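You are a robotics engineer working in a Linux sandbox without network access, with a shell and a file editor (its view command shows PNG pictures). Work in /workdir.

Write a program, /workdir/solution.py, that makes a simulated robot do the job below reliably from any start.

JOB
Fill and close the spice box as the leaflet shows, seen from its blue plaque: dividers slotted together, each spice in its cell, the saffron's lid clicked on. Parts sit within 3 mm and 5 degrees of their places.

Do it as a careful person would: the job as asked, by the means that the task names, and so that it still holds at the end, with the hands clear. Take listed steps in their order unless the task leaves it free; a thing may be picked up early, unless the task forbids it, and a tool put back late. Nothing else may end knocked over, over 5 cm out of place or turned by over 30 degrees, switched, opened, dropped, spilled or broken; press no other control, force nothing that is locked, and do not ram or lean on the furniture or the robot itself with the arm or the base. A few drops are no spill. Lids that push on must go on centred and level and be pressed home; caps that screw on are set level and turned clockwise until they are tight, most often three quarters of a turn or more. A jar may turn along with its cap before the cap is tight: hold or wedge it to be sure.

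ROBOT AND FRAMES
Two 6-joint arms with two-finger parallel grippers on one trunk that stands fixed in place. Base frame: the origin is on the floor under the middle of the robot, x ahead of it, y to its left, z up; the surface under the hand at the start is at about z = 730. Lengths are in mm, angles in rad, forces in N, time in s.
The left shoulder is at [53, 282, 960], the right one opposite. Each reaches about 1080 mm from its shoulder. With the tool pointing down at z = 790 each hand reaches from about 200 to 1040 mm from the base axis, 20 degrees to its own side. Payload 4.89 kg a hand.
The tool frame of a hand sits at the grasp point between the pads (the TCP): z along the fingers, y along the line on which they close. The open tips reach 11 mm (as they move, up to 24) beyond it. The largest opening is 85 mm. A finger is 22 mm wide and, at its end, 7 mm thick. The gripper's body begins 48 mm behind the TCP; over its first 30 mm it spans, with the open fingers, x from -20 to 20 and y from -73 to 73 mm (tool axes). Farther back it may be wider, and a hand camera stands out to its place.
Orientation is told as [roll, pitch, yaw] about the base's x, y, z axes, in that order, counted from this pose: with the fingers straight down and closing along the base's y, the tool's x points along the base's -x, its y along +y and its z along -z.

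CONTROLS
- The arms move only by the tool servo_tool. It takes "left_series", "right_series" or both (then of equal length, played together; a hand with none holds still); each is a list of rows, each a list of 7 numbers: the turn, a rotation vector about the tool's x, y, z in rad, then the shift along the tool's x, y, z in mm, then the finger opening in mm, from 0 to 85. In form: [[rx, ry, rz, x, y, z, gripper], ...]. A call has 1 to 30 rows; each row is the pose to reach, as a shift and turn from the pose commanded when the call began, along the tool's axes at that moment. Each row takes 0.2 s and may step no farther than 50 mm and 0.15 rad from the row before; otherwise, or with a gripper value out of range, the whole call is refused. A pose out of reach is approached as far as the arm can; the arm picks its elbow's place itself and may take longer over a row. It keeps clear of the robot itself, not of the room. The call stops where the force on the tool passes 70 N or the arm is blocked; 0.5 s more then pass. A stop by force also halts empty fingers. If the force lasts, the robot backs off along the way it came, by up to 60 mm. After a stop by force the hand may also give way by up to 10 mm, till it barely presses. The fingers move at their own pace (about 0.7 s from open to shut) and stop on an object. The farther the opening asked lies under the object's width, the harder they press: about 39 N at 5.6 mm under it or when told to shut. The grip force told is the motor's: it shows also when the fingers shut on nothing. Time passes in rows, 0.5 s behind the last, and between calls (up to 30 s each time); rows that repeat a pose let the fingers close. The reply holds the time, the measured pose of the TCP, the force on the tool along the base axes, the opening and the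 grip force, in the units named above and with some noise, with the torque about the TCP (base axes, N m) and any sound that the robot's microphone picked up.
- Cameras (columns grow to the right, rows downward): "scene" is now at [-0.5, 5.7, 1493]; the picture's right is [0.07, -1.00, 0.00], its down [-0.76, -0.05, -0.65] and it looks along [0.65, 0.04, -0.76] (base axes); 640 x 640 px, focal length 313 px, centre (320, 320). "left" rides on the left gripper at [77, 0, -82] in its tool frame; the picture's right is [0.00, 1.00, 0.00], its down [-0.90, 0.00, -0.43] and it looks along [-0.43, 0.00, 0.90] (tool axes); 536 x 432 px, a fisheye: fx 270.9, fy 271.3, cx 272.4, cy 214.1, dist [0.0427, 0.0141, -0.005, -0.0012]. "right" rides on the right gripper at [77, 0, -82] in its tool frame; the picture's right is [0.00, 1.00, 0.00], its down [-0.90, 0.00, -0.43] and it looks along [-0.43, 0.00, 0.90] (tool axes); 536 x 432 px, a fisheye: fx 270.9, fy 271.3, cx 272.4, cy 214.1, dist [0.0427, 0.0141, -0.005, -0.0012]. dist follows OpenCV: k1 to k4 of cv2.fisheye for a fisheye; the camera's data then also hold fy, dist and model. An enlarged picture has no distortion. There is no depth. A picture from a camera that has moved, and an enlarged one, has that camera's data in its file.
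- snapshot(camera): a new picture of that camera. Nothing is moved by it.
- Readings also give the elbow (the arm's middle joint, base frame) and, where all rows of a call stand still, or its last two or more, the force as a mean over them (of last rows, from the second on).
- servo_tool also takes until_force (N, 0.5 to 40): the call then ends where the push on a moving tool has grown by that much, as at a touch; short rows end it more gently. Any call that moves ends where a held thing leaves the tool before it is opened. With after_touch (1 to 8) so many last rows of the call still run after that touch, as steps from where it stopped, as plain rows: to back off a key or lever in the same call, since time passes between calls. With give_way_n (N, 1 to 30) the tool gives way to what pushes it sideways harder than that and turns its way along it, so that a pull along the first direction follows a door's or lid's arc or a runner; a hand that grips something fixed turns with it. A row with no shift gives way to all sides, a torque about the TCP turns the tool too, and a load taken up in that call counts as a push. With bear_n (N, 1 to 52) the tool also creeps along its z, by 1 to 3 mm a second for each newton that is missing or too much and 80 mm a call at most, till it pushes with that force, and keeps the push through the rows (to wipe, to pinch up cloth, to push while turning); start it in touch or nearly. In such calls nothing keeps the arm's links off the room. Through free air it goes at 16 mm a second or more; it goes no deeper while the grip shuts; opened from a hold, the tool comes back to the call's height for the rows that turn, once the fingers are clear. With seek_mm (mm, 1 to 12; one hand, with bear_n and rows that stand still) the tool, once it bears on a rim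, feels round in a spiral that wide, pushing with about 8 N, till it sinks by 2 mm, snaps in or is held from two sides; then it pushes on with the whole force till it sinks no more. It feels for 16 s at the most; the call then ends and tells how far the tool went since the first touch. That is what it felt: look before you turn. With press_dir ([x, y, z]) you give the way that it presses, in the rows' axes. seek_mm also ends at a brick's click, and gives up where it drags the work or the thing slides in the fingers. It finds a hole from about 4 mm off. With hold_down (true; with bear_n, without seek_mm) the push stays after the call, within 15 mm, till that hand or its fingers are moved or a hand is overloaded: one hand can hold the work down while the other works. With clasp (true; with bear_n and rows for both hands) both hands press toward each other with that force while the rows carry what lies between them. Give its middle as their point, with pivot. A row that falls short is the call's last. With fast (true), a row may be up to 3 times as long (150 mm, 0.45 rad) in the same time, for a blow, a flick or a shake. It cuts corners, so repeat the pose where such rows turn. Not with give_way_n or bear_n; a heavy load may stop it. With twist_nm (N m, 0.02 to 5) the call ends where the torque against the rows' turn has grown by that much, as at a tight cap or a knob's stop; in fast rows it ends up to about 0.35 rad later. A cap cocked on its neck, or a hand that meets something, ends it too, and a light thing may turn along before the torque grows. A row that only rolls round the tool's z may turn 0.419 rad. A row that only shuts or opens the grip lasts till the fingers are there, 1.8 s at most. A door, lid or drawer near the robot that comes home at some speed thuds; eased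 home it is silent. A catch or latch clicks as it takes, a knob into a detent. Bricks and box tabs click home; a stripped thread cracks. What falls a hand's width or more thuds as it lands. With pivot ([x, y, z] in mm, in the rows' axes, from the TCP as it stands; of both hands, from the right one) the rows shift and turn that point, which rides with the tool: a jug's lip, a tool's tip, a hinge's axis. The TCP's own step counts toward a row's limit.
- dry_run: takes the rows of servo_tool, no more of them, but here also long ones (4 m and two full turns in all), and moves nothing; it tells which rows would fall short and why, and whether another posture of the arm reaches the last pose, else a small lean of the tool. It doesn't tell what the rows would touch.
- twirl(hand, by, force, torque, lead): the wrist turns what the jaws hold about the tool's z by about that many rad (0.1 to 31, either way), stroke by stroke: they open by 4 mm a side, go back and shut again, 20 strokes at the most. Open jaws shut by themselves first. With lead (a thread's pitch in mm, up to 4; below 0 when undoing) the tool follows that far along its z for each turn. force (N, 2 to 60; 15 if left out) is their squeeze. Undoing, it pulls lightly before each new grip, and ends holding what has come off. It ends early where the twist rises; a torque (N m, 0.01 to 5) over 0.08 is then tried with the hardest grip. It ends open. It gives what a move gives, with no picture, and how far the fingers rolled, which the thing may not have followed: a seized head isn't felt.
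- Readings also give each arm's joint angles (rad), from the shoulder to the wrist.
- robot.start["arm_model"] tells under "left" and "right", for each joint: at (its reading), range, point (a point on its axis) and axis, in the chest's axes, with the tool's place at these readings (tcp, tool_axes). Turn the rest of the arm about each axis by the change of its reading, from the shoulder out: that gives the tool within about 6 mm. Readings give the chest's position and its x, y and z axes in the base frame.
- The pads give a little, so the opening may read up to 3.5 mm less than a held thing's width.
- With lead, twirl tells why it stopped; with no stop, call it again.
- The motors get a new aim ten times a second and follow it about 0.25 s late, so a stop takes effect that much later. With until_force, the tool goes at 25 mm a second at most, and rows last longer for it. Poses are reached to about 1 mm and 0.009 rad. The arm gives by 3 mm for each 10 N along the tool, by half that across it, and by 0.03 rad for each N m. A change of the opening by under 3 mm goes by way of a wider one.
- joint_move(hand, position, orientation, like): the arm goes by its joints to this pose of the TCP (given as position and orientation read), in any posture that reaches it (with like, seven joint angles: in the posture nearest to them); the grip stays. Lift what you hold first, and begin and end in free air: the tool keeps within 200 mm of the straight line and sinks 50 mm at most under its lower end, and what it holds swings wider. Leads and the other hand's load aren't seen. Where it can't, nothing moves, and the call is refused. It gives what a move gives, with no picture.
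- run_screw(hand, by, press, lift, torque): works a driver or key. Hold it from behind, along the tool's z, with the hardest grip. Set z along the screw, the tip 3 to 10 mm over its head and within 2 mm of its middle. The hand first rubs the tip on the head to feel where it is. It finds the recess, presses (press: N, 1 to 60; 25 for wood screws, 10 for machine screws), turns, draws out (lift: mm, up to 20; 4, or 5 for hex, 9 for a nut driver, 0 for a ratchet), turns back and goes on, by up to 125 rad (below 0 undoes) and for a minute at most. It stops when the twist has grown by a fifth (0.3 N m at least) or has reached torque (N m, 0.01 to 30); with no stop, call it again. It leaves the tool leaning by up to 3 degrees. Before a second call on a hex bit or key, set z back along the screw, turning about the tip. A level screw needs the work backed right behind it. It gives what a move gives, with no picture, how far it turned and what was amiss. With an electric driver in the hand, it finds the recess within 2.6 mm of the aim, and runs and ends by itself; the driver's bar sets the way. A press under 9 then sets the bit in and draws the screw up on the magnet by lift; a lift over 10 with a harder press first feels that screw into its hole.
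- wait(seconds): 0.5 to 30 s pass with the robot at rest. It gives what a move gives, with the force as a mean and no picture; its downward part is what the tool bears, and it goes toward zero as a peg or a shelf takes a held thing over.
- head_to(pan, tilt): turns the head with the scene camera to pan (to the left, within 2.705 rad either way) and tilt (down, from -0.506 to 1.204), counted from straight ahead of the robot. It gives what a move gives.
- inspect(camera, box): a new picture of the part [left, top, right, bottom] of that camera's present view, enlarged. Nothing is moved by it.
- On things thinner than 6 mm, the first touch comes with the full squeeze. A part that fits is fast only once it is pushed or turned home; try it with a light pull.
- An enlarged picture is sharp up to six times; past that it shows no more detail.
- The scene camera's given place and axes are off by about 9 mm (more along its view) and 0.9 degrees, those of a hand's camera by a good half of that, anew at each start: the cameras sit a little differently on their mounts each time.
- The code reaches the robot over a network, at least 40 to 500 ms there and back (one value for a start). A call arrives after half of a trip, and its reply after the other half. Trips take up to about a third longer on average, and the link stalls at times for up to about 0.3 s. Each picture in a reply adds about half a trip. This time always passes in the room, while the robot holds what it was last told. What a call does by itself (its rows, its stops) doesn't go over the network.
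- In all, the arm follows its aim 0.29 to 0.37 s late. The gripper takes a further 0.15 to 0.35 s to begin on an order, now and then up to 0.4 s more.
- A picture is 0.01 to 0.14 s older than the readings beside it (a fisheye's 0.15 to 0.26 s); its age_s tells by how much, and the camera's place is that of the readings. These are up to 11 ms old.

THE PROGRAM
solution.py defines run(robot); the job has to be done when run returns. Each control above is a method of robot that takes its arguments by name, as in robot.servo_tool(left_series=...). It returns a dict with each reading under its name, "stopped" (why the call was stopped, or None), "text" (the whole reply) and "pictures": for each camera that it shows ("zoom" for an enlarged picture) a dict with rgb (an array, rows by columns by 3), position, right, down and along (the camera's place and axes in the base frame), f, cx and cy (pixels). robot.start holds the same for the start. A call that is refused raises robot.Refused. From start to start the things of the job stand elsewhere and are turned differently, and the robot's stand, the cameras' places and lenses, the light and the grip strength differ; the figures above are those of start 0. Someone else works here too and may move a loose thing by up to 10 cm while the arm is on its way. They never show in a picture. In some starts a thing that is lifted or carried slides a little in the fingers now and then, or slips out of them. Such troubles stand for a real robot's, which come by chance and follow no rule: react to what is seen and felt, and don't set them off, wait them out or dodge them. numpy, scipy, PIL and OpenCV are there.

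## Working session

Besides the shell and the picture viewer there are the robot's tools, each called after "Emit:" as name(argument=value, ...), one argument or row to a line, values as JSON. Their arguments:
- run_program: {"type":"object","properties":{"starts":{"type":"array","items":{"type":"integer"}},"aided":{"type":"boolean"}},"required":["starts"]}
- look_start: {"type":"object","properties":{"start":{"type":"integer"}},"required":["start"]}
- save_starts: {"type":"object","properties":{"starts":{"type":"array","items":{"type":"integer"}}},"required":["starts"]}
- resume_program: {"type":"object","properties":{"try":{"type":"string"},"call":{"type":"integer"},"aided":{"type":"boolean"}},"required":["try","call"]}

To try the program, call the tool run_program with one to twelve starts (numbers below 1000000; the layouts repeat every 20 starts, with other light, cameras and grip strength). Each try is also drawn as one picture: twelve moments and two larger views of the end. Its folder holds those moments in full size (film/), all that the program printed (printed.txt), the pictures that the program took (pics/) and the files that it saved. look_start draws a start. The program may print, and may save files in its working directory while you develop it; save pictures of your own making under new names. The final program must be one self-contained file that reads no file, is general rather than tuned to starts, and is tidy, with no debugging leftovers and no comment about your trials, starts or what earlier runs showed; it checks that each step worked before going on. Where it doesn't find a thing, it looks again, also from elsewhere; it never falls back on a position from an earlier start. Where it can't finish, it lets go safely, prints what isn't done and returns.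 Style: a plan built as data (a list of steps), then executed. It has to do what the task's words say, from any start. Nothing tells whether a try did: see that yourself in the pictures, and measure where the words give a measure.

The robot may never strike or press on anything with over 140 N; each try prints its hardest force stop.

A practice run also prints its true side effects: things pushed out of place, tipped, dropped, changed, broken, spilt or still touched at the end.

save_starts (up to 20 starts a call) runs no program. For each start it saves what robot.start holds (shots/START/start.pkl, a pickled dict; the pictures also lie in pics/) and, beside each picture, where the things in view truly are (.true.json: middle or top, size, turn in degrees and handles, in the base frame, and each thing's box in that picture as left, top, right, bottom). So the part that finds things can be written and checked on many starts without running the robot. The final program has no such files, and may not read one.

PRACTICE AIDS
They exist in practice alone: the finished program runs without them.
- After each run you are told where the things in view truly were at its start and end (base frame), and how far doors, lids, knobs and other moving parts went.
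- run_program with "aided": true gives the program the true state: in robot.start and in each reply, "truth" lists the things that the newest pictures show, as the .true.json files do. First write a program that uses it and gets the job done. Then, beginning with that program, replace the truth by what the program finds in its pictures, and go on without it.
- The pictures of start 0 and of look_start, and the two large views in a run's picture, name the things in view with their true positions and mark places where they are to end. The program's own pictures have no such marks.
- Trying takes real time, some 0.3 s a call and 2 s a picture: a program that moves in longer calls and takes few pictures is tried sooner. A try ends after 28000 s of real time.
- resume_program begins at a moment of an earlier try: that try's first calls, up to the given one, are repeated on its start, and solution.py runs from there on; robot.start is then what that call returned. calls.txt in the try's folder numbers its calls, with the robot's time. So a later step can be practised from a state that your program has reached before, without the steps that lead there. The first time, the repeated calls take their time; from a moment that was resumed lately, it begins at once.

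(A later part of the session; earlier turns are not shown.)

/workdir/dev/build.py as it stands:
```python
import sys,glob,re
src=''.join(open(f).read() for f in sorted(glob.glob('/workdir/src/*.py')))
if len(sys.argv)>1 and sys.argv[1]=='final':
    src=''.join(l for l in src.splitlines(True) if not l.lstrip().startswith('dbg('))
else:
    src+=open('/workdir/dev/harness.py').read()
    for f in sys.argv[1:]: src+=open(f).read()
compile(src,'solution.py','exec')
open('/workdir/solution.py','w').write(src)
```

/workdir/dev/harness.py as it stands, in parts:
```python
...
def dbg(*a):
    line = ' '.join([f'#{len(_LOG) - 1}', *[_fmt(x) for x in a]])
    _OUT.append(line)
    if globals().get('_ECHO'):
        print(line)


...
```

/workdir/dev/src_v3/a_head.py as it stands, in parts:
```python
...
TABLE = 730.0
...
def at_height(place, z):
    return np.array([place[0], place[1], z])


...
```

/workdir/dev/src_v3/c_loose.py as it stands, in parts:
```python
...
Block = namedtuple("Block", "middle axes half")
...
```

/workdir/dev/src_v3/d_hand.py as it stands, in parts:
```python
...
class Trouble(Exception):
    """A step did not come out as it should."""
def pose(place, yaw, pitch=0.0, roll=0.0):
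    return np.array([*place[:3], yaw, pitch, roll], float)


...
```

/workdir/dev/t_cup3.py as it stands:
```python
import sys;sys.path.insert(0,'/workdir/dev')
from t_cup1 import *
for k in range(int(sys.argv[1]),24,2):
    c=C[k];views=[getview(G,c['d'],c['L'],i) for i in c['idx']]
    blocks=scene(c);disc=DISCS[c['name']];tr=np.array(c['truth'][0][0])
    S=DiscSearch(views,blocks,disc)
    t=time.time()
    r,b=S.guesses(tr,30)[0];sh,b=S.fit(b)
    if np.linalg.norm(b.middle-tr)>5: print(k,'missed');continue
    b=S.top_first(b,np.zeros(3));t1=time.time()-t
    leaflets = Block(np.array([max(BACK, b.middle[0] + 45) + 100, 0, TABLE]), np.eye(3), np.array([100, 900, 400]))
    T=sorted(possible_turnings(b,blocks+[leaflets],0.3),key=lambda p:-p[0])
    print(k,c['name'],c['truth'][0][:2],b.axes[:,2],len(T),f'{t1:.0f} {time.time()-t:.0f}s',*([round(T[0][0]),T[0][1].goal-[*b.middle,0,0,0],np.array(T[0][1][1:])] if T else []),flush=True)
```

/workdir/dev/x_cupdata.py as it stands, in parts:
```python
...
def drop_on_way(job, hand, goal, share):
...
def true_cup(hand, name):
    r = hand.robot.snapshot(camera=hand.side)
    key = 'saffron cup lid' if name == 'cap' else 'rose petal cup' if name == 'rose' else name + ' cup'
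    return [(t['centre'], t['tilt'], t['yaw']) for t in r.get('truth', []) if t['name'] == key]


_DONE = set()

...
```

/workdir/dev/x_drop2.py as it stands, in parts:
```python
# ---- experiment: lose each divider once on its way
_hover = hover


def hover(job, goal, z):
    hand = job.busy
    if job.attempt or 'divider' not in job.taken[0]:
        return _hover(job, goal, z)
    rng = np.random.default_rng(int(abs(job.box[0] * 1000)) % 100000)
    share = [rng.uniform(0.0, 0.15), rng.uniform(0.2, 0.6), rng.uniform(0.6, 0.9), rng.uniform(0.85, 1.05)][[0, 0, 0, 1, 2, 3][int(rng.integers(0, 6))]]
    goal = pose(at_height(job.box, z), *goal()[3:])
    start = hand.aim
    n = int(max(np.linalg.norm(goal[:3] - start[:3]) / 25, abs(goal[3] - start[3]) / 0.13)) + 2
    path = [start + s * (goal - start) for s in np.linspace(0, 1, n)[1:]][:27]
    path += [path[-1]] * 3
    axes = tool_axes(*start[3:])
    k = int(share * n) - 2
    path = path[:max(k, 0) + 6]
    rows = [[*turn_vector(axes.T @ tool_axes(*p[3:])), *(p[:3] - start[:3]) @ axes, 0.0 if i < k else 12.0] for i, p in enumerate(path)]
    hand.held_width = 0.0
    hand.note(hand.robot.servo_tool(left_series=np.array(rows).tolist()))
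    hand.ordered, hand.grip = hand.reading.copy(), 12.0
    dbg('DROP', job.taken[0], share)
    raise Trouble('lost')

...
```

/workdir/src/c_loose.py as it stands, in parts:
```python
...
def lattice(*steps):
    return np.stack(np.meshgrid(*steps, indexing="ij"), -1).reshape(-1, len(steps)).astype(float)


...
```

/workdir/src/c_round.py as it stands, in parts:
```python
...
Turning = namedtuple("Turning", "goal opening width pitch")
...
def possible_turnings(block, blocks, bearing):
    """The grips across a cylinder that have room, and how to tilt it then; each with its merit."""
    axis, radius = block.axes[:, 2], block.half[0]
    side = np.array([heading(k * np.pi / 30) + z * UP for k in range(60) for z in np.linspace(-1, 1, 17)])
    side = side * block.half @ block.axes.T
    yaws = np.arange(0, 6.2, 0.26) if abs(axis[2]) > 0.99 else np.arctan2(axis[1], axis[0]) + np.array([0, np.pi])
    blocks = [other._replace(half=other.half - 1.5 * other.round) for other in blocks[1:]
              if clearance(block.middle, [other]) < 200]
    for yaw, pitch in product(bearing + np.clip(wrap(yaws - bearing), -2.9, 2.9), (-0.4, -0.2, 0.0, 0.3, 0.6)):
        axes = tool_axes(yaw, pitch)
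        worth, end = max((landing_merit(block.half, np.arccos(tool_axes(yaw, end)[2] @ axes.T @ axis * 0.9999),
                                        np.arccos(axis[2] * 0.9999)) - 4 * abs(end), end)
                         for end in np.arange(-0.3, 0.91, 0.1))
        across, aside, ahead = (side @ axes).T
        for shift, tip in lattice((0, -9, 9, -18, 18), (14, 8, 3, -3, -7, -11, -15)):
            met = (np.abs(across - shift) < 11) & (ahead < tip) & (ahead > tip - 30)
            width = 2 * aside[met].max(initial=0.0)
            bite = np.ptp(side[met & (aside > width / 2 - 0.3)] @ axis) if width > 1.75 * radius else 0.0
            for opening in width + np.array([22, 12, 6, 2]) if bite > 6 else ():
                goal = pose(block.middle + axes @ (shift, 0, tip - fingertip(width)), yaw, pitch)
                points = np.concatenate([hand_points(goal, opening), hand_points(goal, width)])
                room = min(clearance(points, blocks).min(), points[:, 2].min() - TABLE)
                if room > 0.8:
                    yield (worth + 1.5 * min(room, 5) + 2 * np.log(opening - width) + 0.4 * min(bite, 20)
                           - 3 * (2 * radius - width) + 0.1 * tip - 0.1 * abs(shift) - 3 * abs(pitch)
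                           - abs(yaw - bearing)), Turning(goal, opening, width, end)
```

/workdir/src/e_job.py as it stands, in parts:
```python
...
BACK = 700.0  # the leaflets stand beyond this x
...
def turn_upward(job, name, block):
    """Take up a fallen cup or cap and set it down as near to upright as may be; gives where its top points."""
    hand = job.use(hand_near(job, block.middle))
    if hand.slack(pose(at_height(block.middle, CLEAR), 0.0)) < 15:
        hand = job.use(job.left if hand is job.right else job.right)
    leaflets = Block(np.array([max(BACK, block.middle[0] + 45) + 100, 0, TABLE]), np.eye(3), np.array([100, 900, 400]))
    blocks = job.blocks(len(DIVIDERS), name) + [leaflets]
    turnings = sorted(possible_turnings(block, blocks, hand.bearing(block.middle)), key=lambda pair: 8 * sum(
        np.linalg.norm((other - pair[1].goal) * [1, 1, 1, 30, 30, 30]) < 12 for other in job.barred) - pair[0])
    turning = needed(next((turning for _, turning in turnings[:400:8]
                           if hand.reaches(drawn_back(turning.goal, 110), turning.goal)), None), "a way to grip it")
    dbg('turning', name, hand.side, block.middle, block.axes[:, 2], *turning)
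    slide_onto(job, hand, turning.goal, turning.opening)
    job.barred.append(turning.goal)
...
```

View /workdir/tmp/m.png

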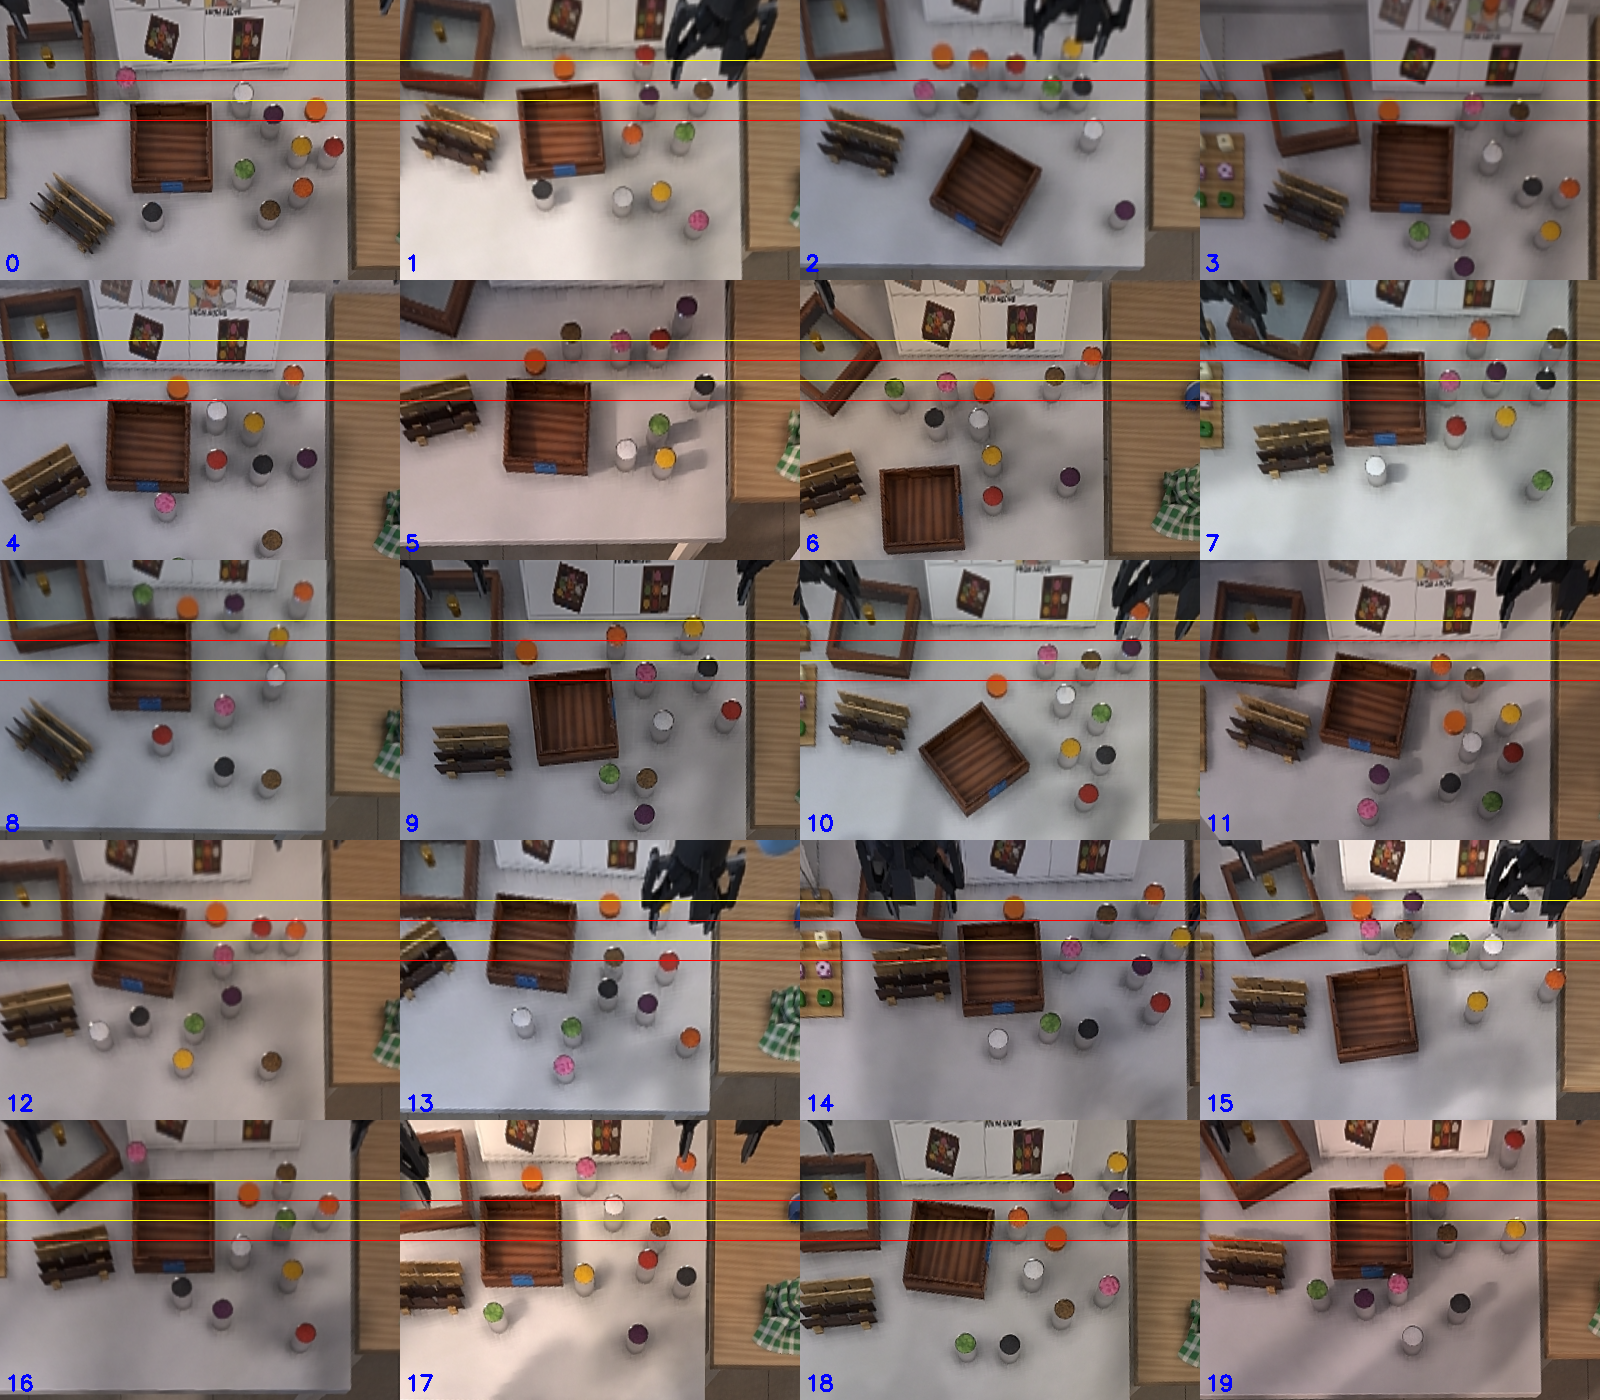

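```bash
cd /workdir && python3 - <<'E'
import re
p='src/c_round.py';s=open(p).read()
s=s.replace("yaws = np.arange(0, 6.2, 0.26) if abs(axis[2]) > 0.99","yaws = np.arange(0, 6.2, 0.39) if abs(axis[2]) > 0.99")
s=s.replace("""        for shift, tip in lattice((0, -9, 9, -18, 18), (14, 8, 3, -3, -7, -11, -15)):
""","""        for shift, tip in lattice((0, -9, 9, -18, 18), (14, 8, 3, -3, -7, -11, -15)):
""")
s=s.replace("""                           - abs(yaw - bearing)), Turning(goal, opening, width, end)""","""                           - abs(yaw - bearing)), Turning(goal, opening, width, end)
                if room > 4:
                    break""")
open(p,'w').write(s)
p='src/e_job.py';s=open(p).read()
s=s.replace("leaflets = Block(np.array([max(BACK, block.middle[0] + 45) + 100, 0, TABLE])","leaflets = Block(np.array([max(BACK, block.middle[0]) + 180, 0, TABLE])")
open(p,'w').write(s)
p='dev/t_cup3.py';s=open(p).read()
s=s.replace("max(BACK, b.middle[0] + 45) + 100","max(BACK, b.middle[0]) + 180")
open(p,'w').write(s)
E
tail -32 src/c_round.py; (OMP_NUM_THREADS=1 python3 dev/t_cup3.py 0 > tmp/a.txt & OMP_NUM_THREADS=1 python3 dev/t_cup3.py 1 > tmp/b.txt; wait); sort -n tmp/a.txt tmp/b.txt
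```

```text
        return 10 * (before > 2.0) - 12 * abs(tilt - np.pi / 2)
    return -20 - 12 * (np.pi - tilt)


def possible_turnings(block, blocks, bearing):
    """The grips across a cylinder that have room, and how to tilt it then; each with its merit."""
    axis, radius = block.axes[:, 2], block.half[0]
    side = np.array([heading(k * np.pi / 30) + z * UP for k in range(60) for z in np.linspace(-1, 1, 17)])
    side = side * block.half @ block.axes.T
    yaws = np.arange(0, 6.2, 0.39) if abs(axis[2]) > 0.99 else np.arctan2(axis[1], axis[0]) + np.array([0, np.pi])
    blocks = [other._replace(half=other.half - 1.5 * other.round) for other in blocks[1:]
              if clearance(block.middle, [other]) < 200]
    for yaw, pitch in product(bearing + np.clip(wrap(yaws - bearing), -2.9, 2.9), (-0.4, -0.2, 0.0, 0.3, 0.6)):
        axes = tool_axes(yaw, pitch)
        worth, end = max((landing_merit(block.half, np.arccos(tool_axes(yaw, end)[2] @ axes.T @ axis * 0.9999),
                                        np.arccos(axis[2] * 0.9999)) - 4 * abs(end), end)
                         for end in np.arange(-0.3, 0.91, 0.1))
        across, aside, ahead = (side @ axes).T
        for shift, tip in lattice((0, -9, 9, -18, 18), (14, 8, 3, -3, -7, -11, -15)):
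            met = (np.abs(across - shift) < 11) & (ahead < tip) & (ahead > tip - 30)
            width = 2 * aside[met].max(initial=0.0)
            bite = np.ptp(side[met & (aside > width / 2 - 0.3)] @ axis) if width > 1.75 * radius else 0.0
            for opening in width + np.array([22, 12, 6, 2]) if bite > 6 else ():
                goal = pose(block.middle + axes @ (shift, 0, tip - fingertip(width)), yaw, pitch)
                points = np.concatenate([hand_points(goal, opening), hand_points(goal, width)])
                room = min(clearance(points, blocks).min(), points[:, 2].min() - TABLE)
                if room > 0.8:
                    yield (worth + 1.5 * min(room, 5) + 2 * np.log(opening - width) + 0.4 * min(bite, 20)
                           - 3 * (2 * radius - width) + 0.1 * tip - 0.1 * abs(shift) - 3 * abs(pitch)
                           - abs(yaw - bearing)), Turning(goal, opening, width, end)
                if room > 4:
                    break
0 sumac ([616.0, 10.0, 773.0], 34) [-0.49  0.28  0.83] 191 8 12s 48 [-8.2   4.62 22.25 -0.51 -0.4   0.  ] [70.6 48.6  0.2]
1 cardamom ([528.0, -98.0, 754.0], 90) [ 0.1  -0.99  0.04] 218 5 7s 44 [ 0.27 -2.77  6.59  1.67 -0.4   0.  ] [70.6 48.6  0.9]
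2 cumin ([561.0, 7.0, 772.0], 49) [0.   0.75 0.67] 181 9 13s 46 [ 0.02  9.41 22.25 -1.57 -0.4   0.  ] [70.58 48.58  0.4 ]
3 turmeric ([581.0, -75.0, 754.0], 90) [0.5  0.86 0.04] 129 7 11s 37 [ 6.26 10.73 16.01 -2.1  -0.2   0.  ] [54.6 48.6  0.9]
4 sumac ([701.0, -97.0, 754.0], 90) [ 1.   -0.03  0.02] 113 5 8s 21 [ 0.    0.    7.16 -0.03  0.    0.  ] [70.6 48.6  0. ]
5 cardamom ([650.0, -97.0, 754.0], 90) [ 0.04 -1.    0.05] 211 5 7s 44 [ 0.11 -2.79  6.59  1.61 -0.4   0.  ] [70.6 48.6  0.9]
6 missed
7 chilli ([660.0, -90.0, 754.0], 90) [ 0.12 -0.99 -0.02] 231 6 8s 43 [ 0.32 -2.77  6.59  1.69 -0.4   0.  ] [70.6 48.6  0.9]
8 salt ([570.0, -85.0, 772.0], 42) [0.04 0.72 0.69] 183 8 12s 40 [ 0.47  9.4  22.25 -1.62 -0.4   0.  ] [54.6 48.6  0.4]
9 saffron ([515.0, -25.0, 761.0], 90) [-1.   -0.03  0.01] 48 9 15s 26 [ 0.    0.   28.42  0.03  0.    0.  ] [68.22 46.22  0.9 ]
10 cardamom ([510.0, -82.0, 761.0], 90) [-0.03 -1.   -0.03] 48 8 13s 19 [ 0.36 11.95 31.63  1.54 -0.2   0.  ] [66.45 44.45  0.9 ]
11 missed
12 cumin ([509.0, 58.0, 761.0], 90) [-1.    0.05  0.03] 44 9 14s 27 [-8.99  0.43 28.42 -0.05  0.    0.  ] [68.24 46.24  0.9 ]
13 sumac ([708.0, -156.0, 753.0], 180) [-0.01 -0.01 -1.  ] 732 7 35s 26 [-2.57 -1.06  6.57  0.39 -0.4   0.  ] [70.78 48.78  0.9 ]
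14 chilli ([588.0, -73.0, 753.0], 180) [ 0.  0. -1.] 1957 6 17s 24 [-5.12  0.   12.11  0.   -0.4   0.  ] [70.66 48.66  0.9 ]
15 cap ([702.0, 137.0, 755.0], 54) [ 0.83 -0.07  0.55] 36 6 9s 38 [ 8.97 -0.72  6.21 -0.08  0.    0.  ] [75.95 53.95 -0.3 ]
16 chilli ([606.0, -133.0, 754.0], 90) [-0.02 -1.    0.04] 225 4 6s 44 [-0.12 -5.12 12.12  1.55 -0.4   0.  ] [70.6 48.6  0.9]
17 saffron ([722.0, -42.0, 754.0], 90) [ 0.11 -0.99  0.04] 331 4 7s 38 [-0.59  5.47 10.1   1.68 -0.4   0.  ] [50.6 48.6  0.9]
18 cumin ([661.0, 118.0, 772.0], 46) [0.71 0.01 0.7 ] 109 7 11s 47 [ 7.14  0.14 23.08  0.02  0.3   0.  ] [70.6 48.6 -0.3]
19 missed
20 turmeric ([731.0, -21.0, 754.0], 90) [ 0.02 -1.    0.03] 279 7 9s 42 [ 0.06 -2.79  6.59  1.59 -0.4   0.  ] [60.6 48.6  0.9]
21 cap ([728.0, 24.0, 775.0], 50) [ 0.02 -0.77  0.64] 129 8 10s 41 [ 0.    0.   17.2   1.59  0.    0.  ] [59.99 53.99  0.9 ]
22 saffron ([633.0, -121.0, 753.0], 180) [-0.    0.06 -1.  ] 775 7 21s 22 [-0.04 -1.23 20.21 -1.6  -0.4   0.  ] [70.78 48.78  0.9 ]
23 turmeric ([573.0, -125.0, 765.0], 180) [-0.02 -0.02 -1.  ] 1906 7 17s 26 [-2.57 -1.06  6.56  0.39 -0.4   0.  ] [70.87 48.87  0.9 ]
```

```bash
cd /workdir && python3 - <<'E'
s=open('dev/x_cupdata.py').read()
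head=s[:s.index('_DONE = set()')]
open('dev/x_cuplive.py','w').write(head+'''_hover = hover
_DROPS = {'sumac', 'saffron', 'cumin', 'turmeric', 'cap', 'cardamom', 'chilli', 'salt'}


def hover(job, goal, z):
    name = job.taken[0]
    if name not in _DROPS:
        return _hover(job, goal, z)
    _DROPS.discard(name)
    rng = np.random.default_rng(int(abs(job.box[0] * 1000) + sum(map(ord, name))) % 100000)
    drop_on_way(job, job.busy, pose(at_height(job.box, z), *goal()[3:]), rng.random() ** 1.5)
    raise Trouble('lost')


_find_fallen = find_fallen


def find_fallen(job, name, spots, hint):
    try:
        return _find_fallen(job, name, spots, hint)
    finally:
        dbg('TRUTH', name, true_cup(job.busy, name))
''')
E
python3 dev/build.py dev/x_cuplive.py
```

```text
(no output)
```

Emit:
run_program(
  starts=[60,61,63,64],
  aided=true,
)

```text
start 60: the program ran to its end; ended at 4342 s after 1821 calls; force stops 0; side effects: none; picture: runs/028_start60/film.png
truly, at the start (base frame, mm): spice box middle [619.0, 70.0, 748.0], turned -90.0 degrees; dark divider middle [423.0, 343.0, 750.0], turned -129.0 degrees; dark divider middle [447.0, 324.0, 750.0], turned -129.0 degrees; pale divider middle [470.0, 306.0, 750.0], turned -129.0 degrees; pale divider middle [494.0, 287.0, 750.0], turned -129.0 degrees; turmeric cup middle [597.0, -240.0, 753.0], turned 123.0 degrees; chilli cup middle [594.0, -316.0, 753.0], turned 83.0 degrees; cumin cup middle [446.0, -164.0, 753.0], turned 38.0 degrees; cardamom cup middle [544.0, -104.0, 753.0], turned -25.0 degrees; saffron cup middle [498.0, -242.0, 753.0], turned -6.0 degrees; salt cup middle [725.0, -103.0, 753.0], turned 179.0 degrees; nigella cup middle [445.0, 117.0, 753.0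], turned 5.0 degrees; rose petal cup middle [766.0, 175.0, 753.0], turned -20.0 degrees; sumac cup middle [672.0, -174.0, 753.0], turned -5.0 degrees; spice box lid middle [810.0, 358.0, 761.0], turned -87.0 degrees; saffron cup lid middle [718.0, -289.0, 736.0], turned 111.0 degrees
truly, at the end (base frame, mm): spice box middle [619.0, 70.0, 748.0], turned -90.0 degrees; dark divider middle [649.0, 70.0, 752.0], turned 90.0 degrees; dark divider middle [590.0, 70.0, 752.0], turned 90.0 degrees; pale divider middle [619.0, 99.0, 752.0], turned -180.0 degrees; pale divider middle [619.0, 40.0, 752.0], turned -180.0 degrees; turmeric cup middle [597.0, -240.0, 753.0], turned 123.0 degrees; chilli cup middle [594.0, -316.0, 753.0], turned 83.0 degrees; cumin cup middle [446.0, -164.0, 753.0], turned 38.0 degrees; cardamom cup middle [544.0, -104.0, 753.0], turned -25.0 degrees; saffron cup middle [498.0, -242.0, 753.0], turned -6.0 degrees; salt cup middle [725.0, -103.0, 753.0], turned 179.0 degrees; nigella cup middle [445.0, 117.0, 753.0], turned 5.0 degrees; rose petal cup middle [766.0, 175.0, 753.0], turned -20.0 degrees; sumac cup middle [642.0, -70.0, 754.0], turned 0.0 degrees; spice box lid middle [798.0, 429.0, 761.0], turned -73.0 degrees; saffron cup lid middle [718.0, -289.0, 736.0], turned 111.0 degrees
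put the sumac in its cell: lost
put the sumac in its cell: the sumac is not to be seen
put the sumac in its cell: the sumac is not to be seen
put the sumac in its cell: the sumac is not to be seen
put the sumac in its cell: the sumac is not to be seen
put the sumac in its cell: the sumac is not to be seen
put the sumac in its cell: the sumac is not to be seen
Not done: put the sumac in its cell; put the rose in its cell; put the nigella in its cell; put the salt in its cell; put the saffron in its cell; put the cardamom in its cell; put the cumin in its cell; put the chilli in its cell; put the turmeric in its cell; click the saffron's lid on; centre the cups; close the box

start 61: the program ran to its end; ended at 3638 s after 1624 calls; force stops 0; side effects: none; picture: runs/028_start61/film.png
truly, at the start (base frame, mm): spice box middle [658.0, 77.0, 748.0], turned -86.0 degrees; dark divider middle [601.0, 347.0, 750.0], turned -110.0 degrees; dark divider middle [629.0, 337.0, 750.0], turned -110.0 degrees; pale divider middle [657.0, 327.0, 750.0], turned -110.0 degrees; pale divider middle [686.0, 316.0, 750.0], turned -110.0 degrees; turmeric cup middle [490.0, -159.0, 753.0], turned 152.0 degrees; chilli cup middle [813.0, -126.0, 753.0], turned 100.0 degrees; cumin cup middle [728.0, -263.0, 753.0], turned -58.0 degrees; cardamom cup middle [630.0, -217.0, 753.0], turned 111.0 degrees; saffron cup middle [626.0, -93.0, 753.0], turned 96.0 degrees; salt cup middle [478.0, -68.0, 753.0], turned 153.0 degrees; nigella cup middle [497.0, 122.0, 753.0], turned -89.0 degrees; rose petal cup middle [421.0, -246.0, 753.0], turned -179.0 degrees; sumac cup middle [716.0, -134.0, 753.0], turned -180.0 degrees; spice box lid middle [864.0, 354.0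, 761.0], turned -10.0 degrees; saffron cup lid middle [825.0, 69.0, 736.0], turned -67.0 degrees
truly, at the end (base frame, mm): spice box middle [660.0, 77.0, 748.0], turned -85.0 degrees; dark divider middle [690.0, 80.0, 752.0], turned 95.0 degrees; dark divider middle [631.0, 75.0, 752.0], turned 95.0 degrees; pale divider middle [658.0, 106.0, 752.0], turned -175.0 degrees; pale divider middle [664.0, 48.0, 752.0], turned -175.0 degrees; turmeric cup middle [490.0, -159.0, 753.0], turned 152.0 degrees; chilli cup middle [813.0, -126.0, 753.0], turned 100.0 degrees; cumin cup middle [728.0, -263.0, 753.0], turned -58.0 degrees; cardamom cup middle [630.0, -217.0, 753.0], turned 111.0 degrees; saffron cup middle [626.0, -93.0, 753.0], turned 96.0 degrees; salt cup middle [478.0, -68.0, 753.0], turned 153.0 degrees; nigella cup middle [497.0, 122.0, 753.0], turned -89.0 degrees; rose petal cup middle [421.0, -246.0, 753.0], turned -179.0 degrees; sumac cup middle [691.0, -62.0, 754.0], turned 112.0 degrees; spice box lid middle [864.0, 354.0, 761.0], turned -10.0 degrees; saffron cup lid middle [825.0, 69.0, 736.0], turned -67.0 degrees
put the sumac in its cell: lost
put the sumac in its cell: the sumac is not to be seen
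put the sumac in its cell: the sumac is not to be seen
put the sumac in its cell: the sumac is not to be seen
put the sumac in its cell: the sumac is not to be seen
put the sumac in its cell: the sumac is not to be seen
put the sumac in its cell: the sumac is not to be seen
Not done: put the sumac in its cell; put the rose in its cell; put the nigella in its cell; put the salt in its cell; put the saffron in its cell; put the cardamom in its cell; put the cumin in its cell; put the chilli in its cell; put the turmeric in its cell; click the saffron's lid on; centre the cups; close the box

start 63: the program ran to its end; ended at 5641 s after 2236 calls; force stops 0; side effects: tikka block was pushed out of place; picture: runs/028_start63/film.png
truly, at the start (base frame, mm): spice box middle [574.0, -27.0, 748.0], turned -92.0 degrees; dark divider middle [442.0, 244.0, 750.0], turned -111.0 degrees; dark divider middle [470.0, 234.0, 750.0], turned -111.0 degrees; pale divider middle [498.0, 223.0, 750.0], turned -111.0 degrees; pale divider middle [526.0, 212.0, 750.0], turned -111.0 degrees; turmeric cup middle [407.0, -352.0, 753.0], turned 80.0 degrees; chilli cup middle [409.0, -140.0, 753.0], turned -13.0 degrees; cumin cup middle [689.0, -279.0, 753.0], turned 0.0 degrees; cardamom cup middle [405.0, -44.0, 753.0], turned 132.0 degrees; saffron cup middle [507.0, -397.0, 753.0], turned -72.0 degrees; salt cup middle [590.0, -216.0, 753.0], turned 71.0 degrees; nigella cup middle [511.0, -309.0, 753.0], turned -97.0 degrees; rose petal cup middle [705.0, -170.0, 753.0], turned -177.0 degrees; sumac cup middle [322.0, -149.0, 753.0], turned 160.0 degrees; spice box lid middle [728.0, 217.0, 761.0], turned -170.0 degrees; saffron cup lid middle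 [725.0, 30.0, 736.0], turned 80.0 degrees
truly, at the end (base frame, mm): spice box middle [574.0, -28.0, 748.0], turned -92.0 degrees; dark divider middle [604.0, -29.0, 752.0], turned -92.0 degrees; dark divider middle [545.0, -26.0, 752.0], turned -92.0 degrees; pale divider middle [576.0, 1.0, 752.0], turned 178.0 degrees; pale divider middle [574.0, -57.0, 752.0], turned 178.0 degrees; turmeric cup middle [407.0, -352.0, 753.0], turned 80.0 degrees; chilli cup middle [359.0, -68.0, 753.0], turned 145.0 degrees; cumin cup middle [513.0, -84.0, 760.0], turned 18.0 degrees; cardamom cup middle [576.0, 31.0, 760.0], turned 179.0 degrees; saffron cup middle [574.0, -28.0, 760.0], turned -63.0 degrees; salt cup middle [573.0, -87.0, 760.0], turned -8.0 degrees; nigella cup middle [635.0, 27.0, 760.0], turned -77.0 degrees; rose petal cup middle [632.0, -32.0, 760.0], turned -135.0 degrees; sumac cup middle [631.0, -90.0, 760.0], turned -147.0 degrees; spice box lid middle [718.0, 250.0, 761.0], turned -161.0 degrees; saffron cup lid middle [725.0, 30.0, 736.0], turned 80.0 degrees
put the sumac in its cell: lost
put the salt in its cell: lost
put the saffron in its cell: lost
put the cardamom in its cell: lost
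put the cumin in its cell: lost
put the chilli in its cell: lost
put the chilli in its cell: the chilli is not to be seen
put the chilli in its cell: the chilli is not to be seen
put the chilli in its cell: the right hand did not get to its place (None)
put the chilli in its cell: the part slipped out of the fingers
put the chilli in its cell: the chilli is not to be seen
put the chilli in its cell: the part slipped out of the fingers
Not done: put the chilli in its cell; put the turmeric in its cell; click the saffron's lid on; centre the cups; close the box

start 64: the program ran to its end; ended at 3490 s after 1316 calls; force stops 0; side effects: none; picture: runs/028_start64/film.png
truly, at the start (base frame, mm): spice box middle [574.0, 117.0, 748.0], turned -91.0 degrees; dark divider middle [444.0, 338.0, 750.0], turned -59.0 degrees; dark divider middle [470.0, 354.0, 750.0], turned -59.0 degrees; pale divider middle [496.0, 369.0, 750.0], turned -59.0 degrees; pale divider middle [521.0, 384.0, 750.0], turned -59.0 degrees; turmeric cup middle [612.0, -132.0, 753.0], turned -12.0 degrees; chilli cup middle [524.0, -45.0, 753.0], turned -28.0 degrees; cumin cup middle [337.0, -174.0, 753.0], turned -179.0 degrees; cardamom cup middle [270.0, 44.0, 753.0], turned -76.0 degrees; saffron cup middle [724.0, -224.0, 753.0], turned 84.0 degrees; salt cup middle [640.0, -46.0, 753.0], turned -94.0 degrees; nigella cup middle [513.0, -152.0, 753.0], turned -109.0 degrees; rose petal cup middle [422.0, 76.0, 753.0], turned 60.0 degrees; sumac cup middle [529.0, -256.0, 753.0], turned -43.0 degrees; spice box lid middle [821.0, 360.0, 761.0], turned 98.0 degrees; saffron cup lid middle [728.0, 48.0, 736.0], turned 95.0 degrees
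truly, at the end (base frame, mm): spice box middle [574.0, 116.0, 748.0], turned -92.0 degrees; dark divider middle [605.0, 115.0, 752.0], turned 88.0 degrees; dark divider middle [545.0, 117.0, 752.0], turned 88.0 degrees; pale divider middle [576.0, 146.0, 752.0], turned -2.0 degrees; pale divider middle [574.0, 87.0, 752.0], turned -2.0 degrees; turmeric cup middle [612.0, -132.0, 753.0], turned -12.0 degrees; chilli cup middle [524.0, -45.0, 753.0], turned -28.0 degrees; cumin cup middle [337.0, -174.0, 753.0], turned -179.0 degrees; cardamom cup middle [270.0, 44.0, 753.0], turned -76.0 degrees; saffron cup middle [724.0, -224.0, 753.0], turned 84.0 degrees; salt cup middle [572.0, 54.0, 761.0], turned -90.0 degrees; nigella cup middle [635.0, 174.0, 760.0], turned -66.0 degrees; rose petal cup middle [633.0, 113.0, 760.0], turned 103.0 degrees; sumac cup middle [631.0, 54.0, 760.0], turned 7.0 degrees; spice box lid middle [820.0, 421.0, 761.0], turned 86.0 degrees; saffron cup lid middle [700.0, 57.0, 736.0], turned 112.0 degrees
put the sumac in its cell: lost
put the salt in its cell: lost
put the salt in its cell: the salt is not to be seen
put the salt in its cell: the salt is not to be seen
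put the salt in its cell: the salt is not to be seen
put the salt in its cell: the part slipped out of the fingers
put the salt in its cell: the salt is not to be seen
put the salt in its cell: the part slipped out of the fingers
Not done: put the salt in its cell; put the saffron in its cell; put the cardamom in its cell; put the cumin in its cell; put the chilli in its cell; put the turmeric in its cell; click the saffron's lid on; centre the cups; close the box
```

```bash
cd /workdir; for s in 60 61; do echo == $s; grep -E 'DROP|guess|close|turning|landing|odds|TRUTH|TROUBLE|CRASH' runs/028_start$s/dbg.txt | cut -c1-220 | head -34; done
```

```text
== 60
#178 DROP sumac 6 10
#178 TROUBLE lost 
#230 guess sumac 0.41 [643.23 -70.45 753.98] [0.0259 0.997 -0.0715]
#242 close sumac 0.34 0.44 [643.08 -68.92 754.75] [0.0017 0.999 -0.0430]
#242 guess sumac 0.25 [732.23 137.11 780.13] [0.780 0.0045 0.626]
#242 guess sumac 0.22 [600.79 -51.98 768.94] [0.996 -0.0285 -0.0871]
#252 guess sumac 0.40 [642.58 -68.34 755.71] [-0.0106 0.999 -0.0450]
#262 close sumac 0.27 0.29 [642.69 -69.11 753.29] [-0.0015 0.997 -0.0760]
#262 guess sumac 0.30 [846.89 -101.58 750.53] [0.0107 1.000 -0.0116]
#272 close sumac 0.19 0.26 [872.35 -101.47 755.97] [0.0355 0.999 -0.0209]
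#272 guess sumac 0.26 [845.42 -56.00 752.77] [0.0088 0.999 -0.0519]
#285 guess sumac 0.27 [614.08 -57.87 771.13] [-0.370 0.854 0.365]
#295 close sumac 0.35 0.40 [642.62 -69.11 755.75] [0.0071 0.999 -0.0362]
#295 guess sumac 0.20 [545.79 -102.62 799.80] [0.0588 0.0151 0.998]
#295 guess sumac 0.19 [445.86 118.20 800.96] [-0.0258 0.0617 0.998]
#307 guess sumac 0.28 [845.68 177.34 752.83] [0.0198 1.000 -0.0067]
#317 close sumac 0.12 0.15 [847.19 178.59 753.88] [0.995 0.0967 0.0354]
#317 guess sumac 0.27 [746.95 399.07 792.90] [0.998 0.0410 0.0381]
#327 close sumac 0.11 0.07 [759.09 399.62 794.23] [0.999 0.0432 0.0182]
#327 guess sumac 0.24 [751.36 326.21 794.52] [0.999 0.0201 0.0365]
#339 guess sumac 0.31 [880.67 -394.27 752.88] [0.0028 0.995 0.104]
#349 close sumac 0.12 0.13 [874.41 -404.20 758.17] [0.0020 0.931 0.365]
#349 guess sumac 0.28 [751.89 -411.94 754.08] [0.0109 1.000 0.0151]
#359 close sumac 0.10 0.07 [745.59 -406.65 753.59] [0.999 0.0217 -0.0402]
#359 guess sumac 0.28 [844.58 -200.83 753.32] [0.0260 0.999 -0.0289]
#369 close sumac 0.16 0.18 [847.94 -203.52 753.89] [0.998 -0.0074 0.0593]
#384 guess sumac 0.19 [444.87 257.91 762.41] [0.615 0.788 0.0012]
#384 guess sumac 0.19 [445.92 116.87 800.04] [-0.0244 -0.0185 1.000]
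#384 guess sumac 0.19 [419.03 320.40 749.97] [-0.802 0.571 -0.176]
#399 guess sumac 0.36 [610.44 -412.79 754.01] [0.0022 1.000 0.0294]
#409 close sumac 0.14 0.13 [600.80 -414.84 751.76] [-0.0159 0.994 0.109]
#409 guess sumac 0.32 [523.76 -411.96 753.72] [-0.0238 1.000 0.0033]
#420 close sumac 0.14 0.12 [552.53 -415.23 751.18] [-0.0025 0.994 0.111]
#420 guess sumac 0.31 [555.49 -412.28 753.61] [0.0196 0.999 0.0384]
== 61
#190 DROP sumac 7 11
#190 TROUBLE lost 
#241 guess sumac 0.31 [691.48 -61.41 754.52] [0.944 0.322 -0.0747]
#251 close sumac 0.29 0.40 [692.00 -60.73 755.02] [0.928 0.370 0.0391]
#251 guess sumac 0.21 [822.19 70.77 765.22] [0.0264 0.0259 0.999]
#251 guess sumac 0.19 [625.86 -88.01 802.82] [-0.0603 0.124 0.990]
#261 guess sumac 0.35 [691.72 -61.19 755.37] [0.930 0.368 0.0050]
#271 close sumac 0.29 0.39 [692.08 -61.81 754.02] [0.933 0.358 0.0238]
#271 guess sumac 0.24 [811.15 68.96 764.56] [-0.404 -0.847 0.345]
#271 guess sumac 0.23 [814.61 -124.81 799.67] [0.0121 -0.0298 0.999]
#284 guess sumac 0.24 [597.86 -90.99 793.24] [-0.323 -0.120 0.939]
#284 guess sumac 0.21 [491.08 -159.39 798.80] [0.0199 -0.102 0.995]
#284 guess sumac 0.19 [592.34 -44.43 782.29] [-0.583 0.112 0.805]
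#294 guess sumac 0.34 [869.18 -411.87 758.24] [-0.0006 1.000 0.0183]
#304 close sumac 0.10 0.09 [842.90 -415.63 751.60] [1.000 -0.0045 0.0167]
#304 guess sumac 0.26 [793.55 -412.03 753.52] [-0.0127 1.000 0.0031]
#304 guess sumac 0.25 [744.52 -392.64 752.33] [-0.0184 0.995 0.0959]
#316 guess sumac 0.27 [807.30 409.11 795.77] [0.965 -0.134 0.224]
#326 close sumac 0.13 0.13 [820.84 426.82 794.43] [-0.984 0.124 0.129]
#326 guess sumac 0.26 [773.92 299.73 796.77] [0.979 -0.159 0.124]
#326 guess sumac 0.24 [823.33 278.99 793.04] [0.151 0.988 0.0225]
#341 guess sumac 0.34 [599.62 -411.08 750.84] [0.0088 1.000 0.0249]
#351 close sumac 0.12 0.10 [630.86 -414.99 754.86] [1.000 -0.0111 0.0236]
#351 guess sumac 0.31 [513.12 -411.76 754.43] [-0.0138 1.000 0.0154]
#364 close sumac 0.13 0.13 [522.98 -415.28 754.17] [0.995 -0.0204 0.101]
#364 guess sumac 0.30 [460.04 -412.15 753.24] [0.0188 1.000 0.0062]
#377 close sumac 0.13 0.11 [462.19 -415.86 755.81] [0.999 -0.0109 0.0394]
#392 guess sumac 0.25 [498.05 120.59 798.88] [0.0384 -0.0615 0.997]
#392 guess sumac 0.24 [607.52 267.97 778.81] [0.638 -0.348 0.687]
#392 guess sumac 0.21 [557.53 187.61 789.53] [-0.0789 0.992 0.101]
#393 TRUTH sumac (((691.00, -62.00, 754.00), 90, 112.00))
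#393 TROUBLE the sumac is not to be seen 
#446 guess sumac 0.33 [692.73 -61.01 754.89] [0.917 0.396 0.0478]
#456 close sumac 0.27 0.32 [693.71 -60.70 752.79] [0.923 0.372 0.0942]
```

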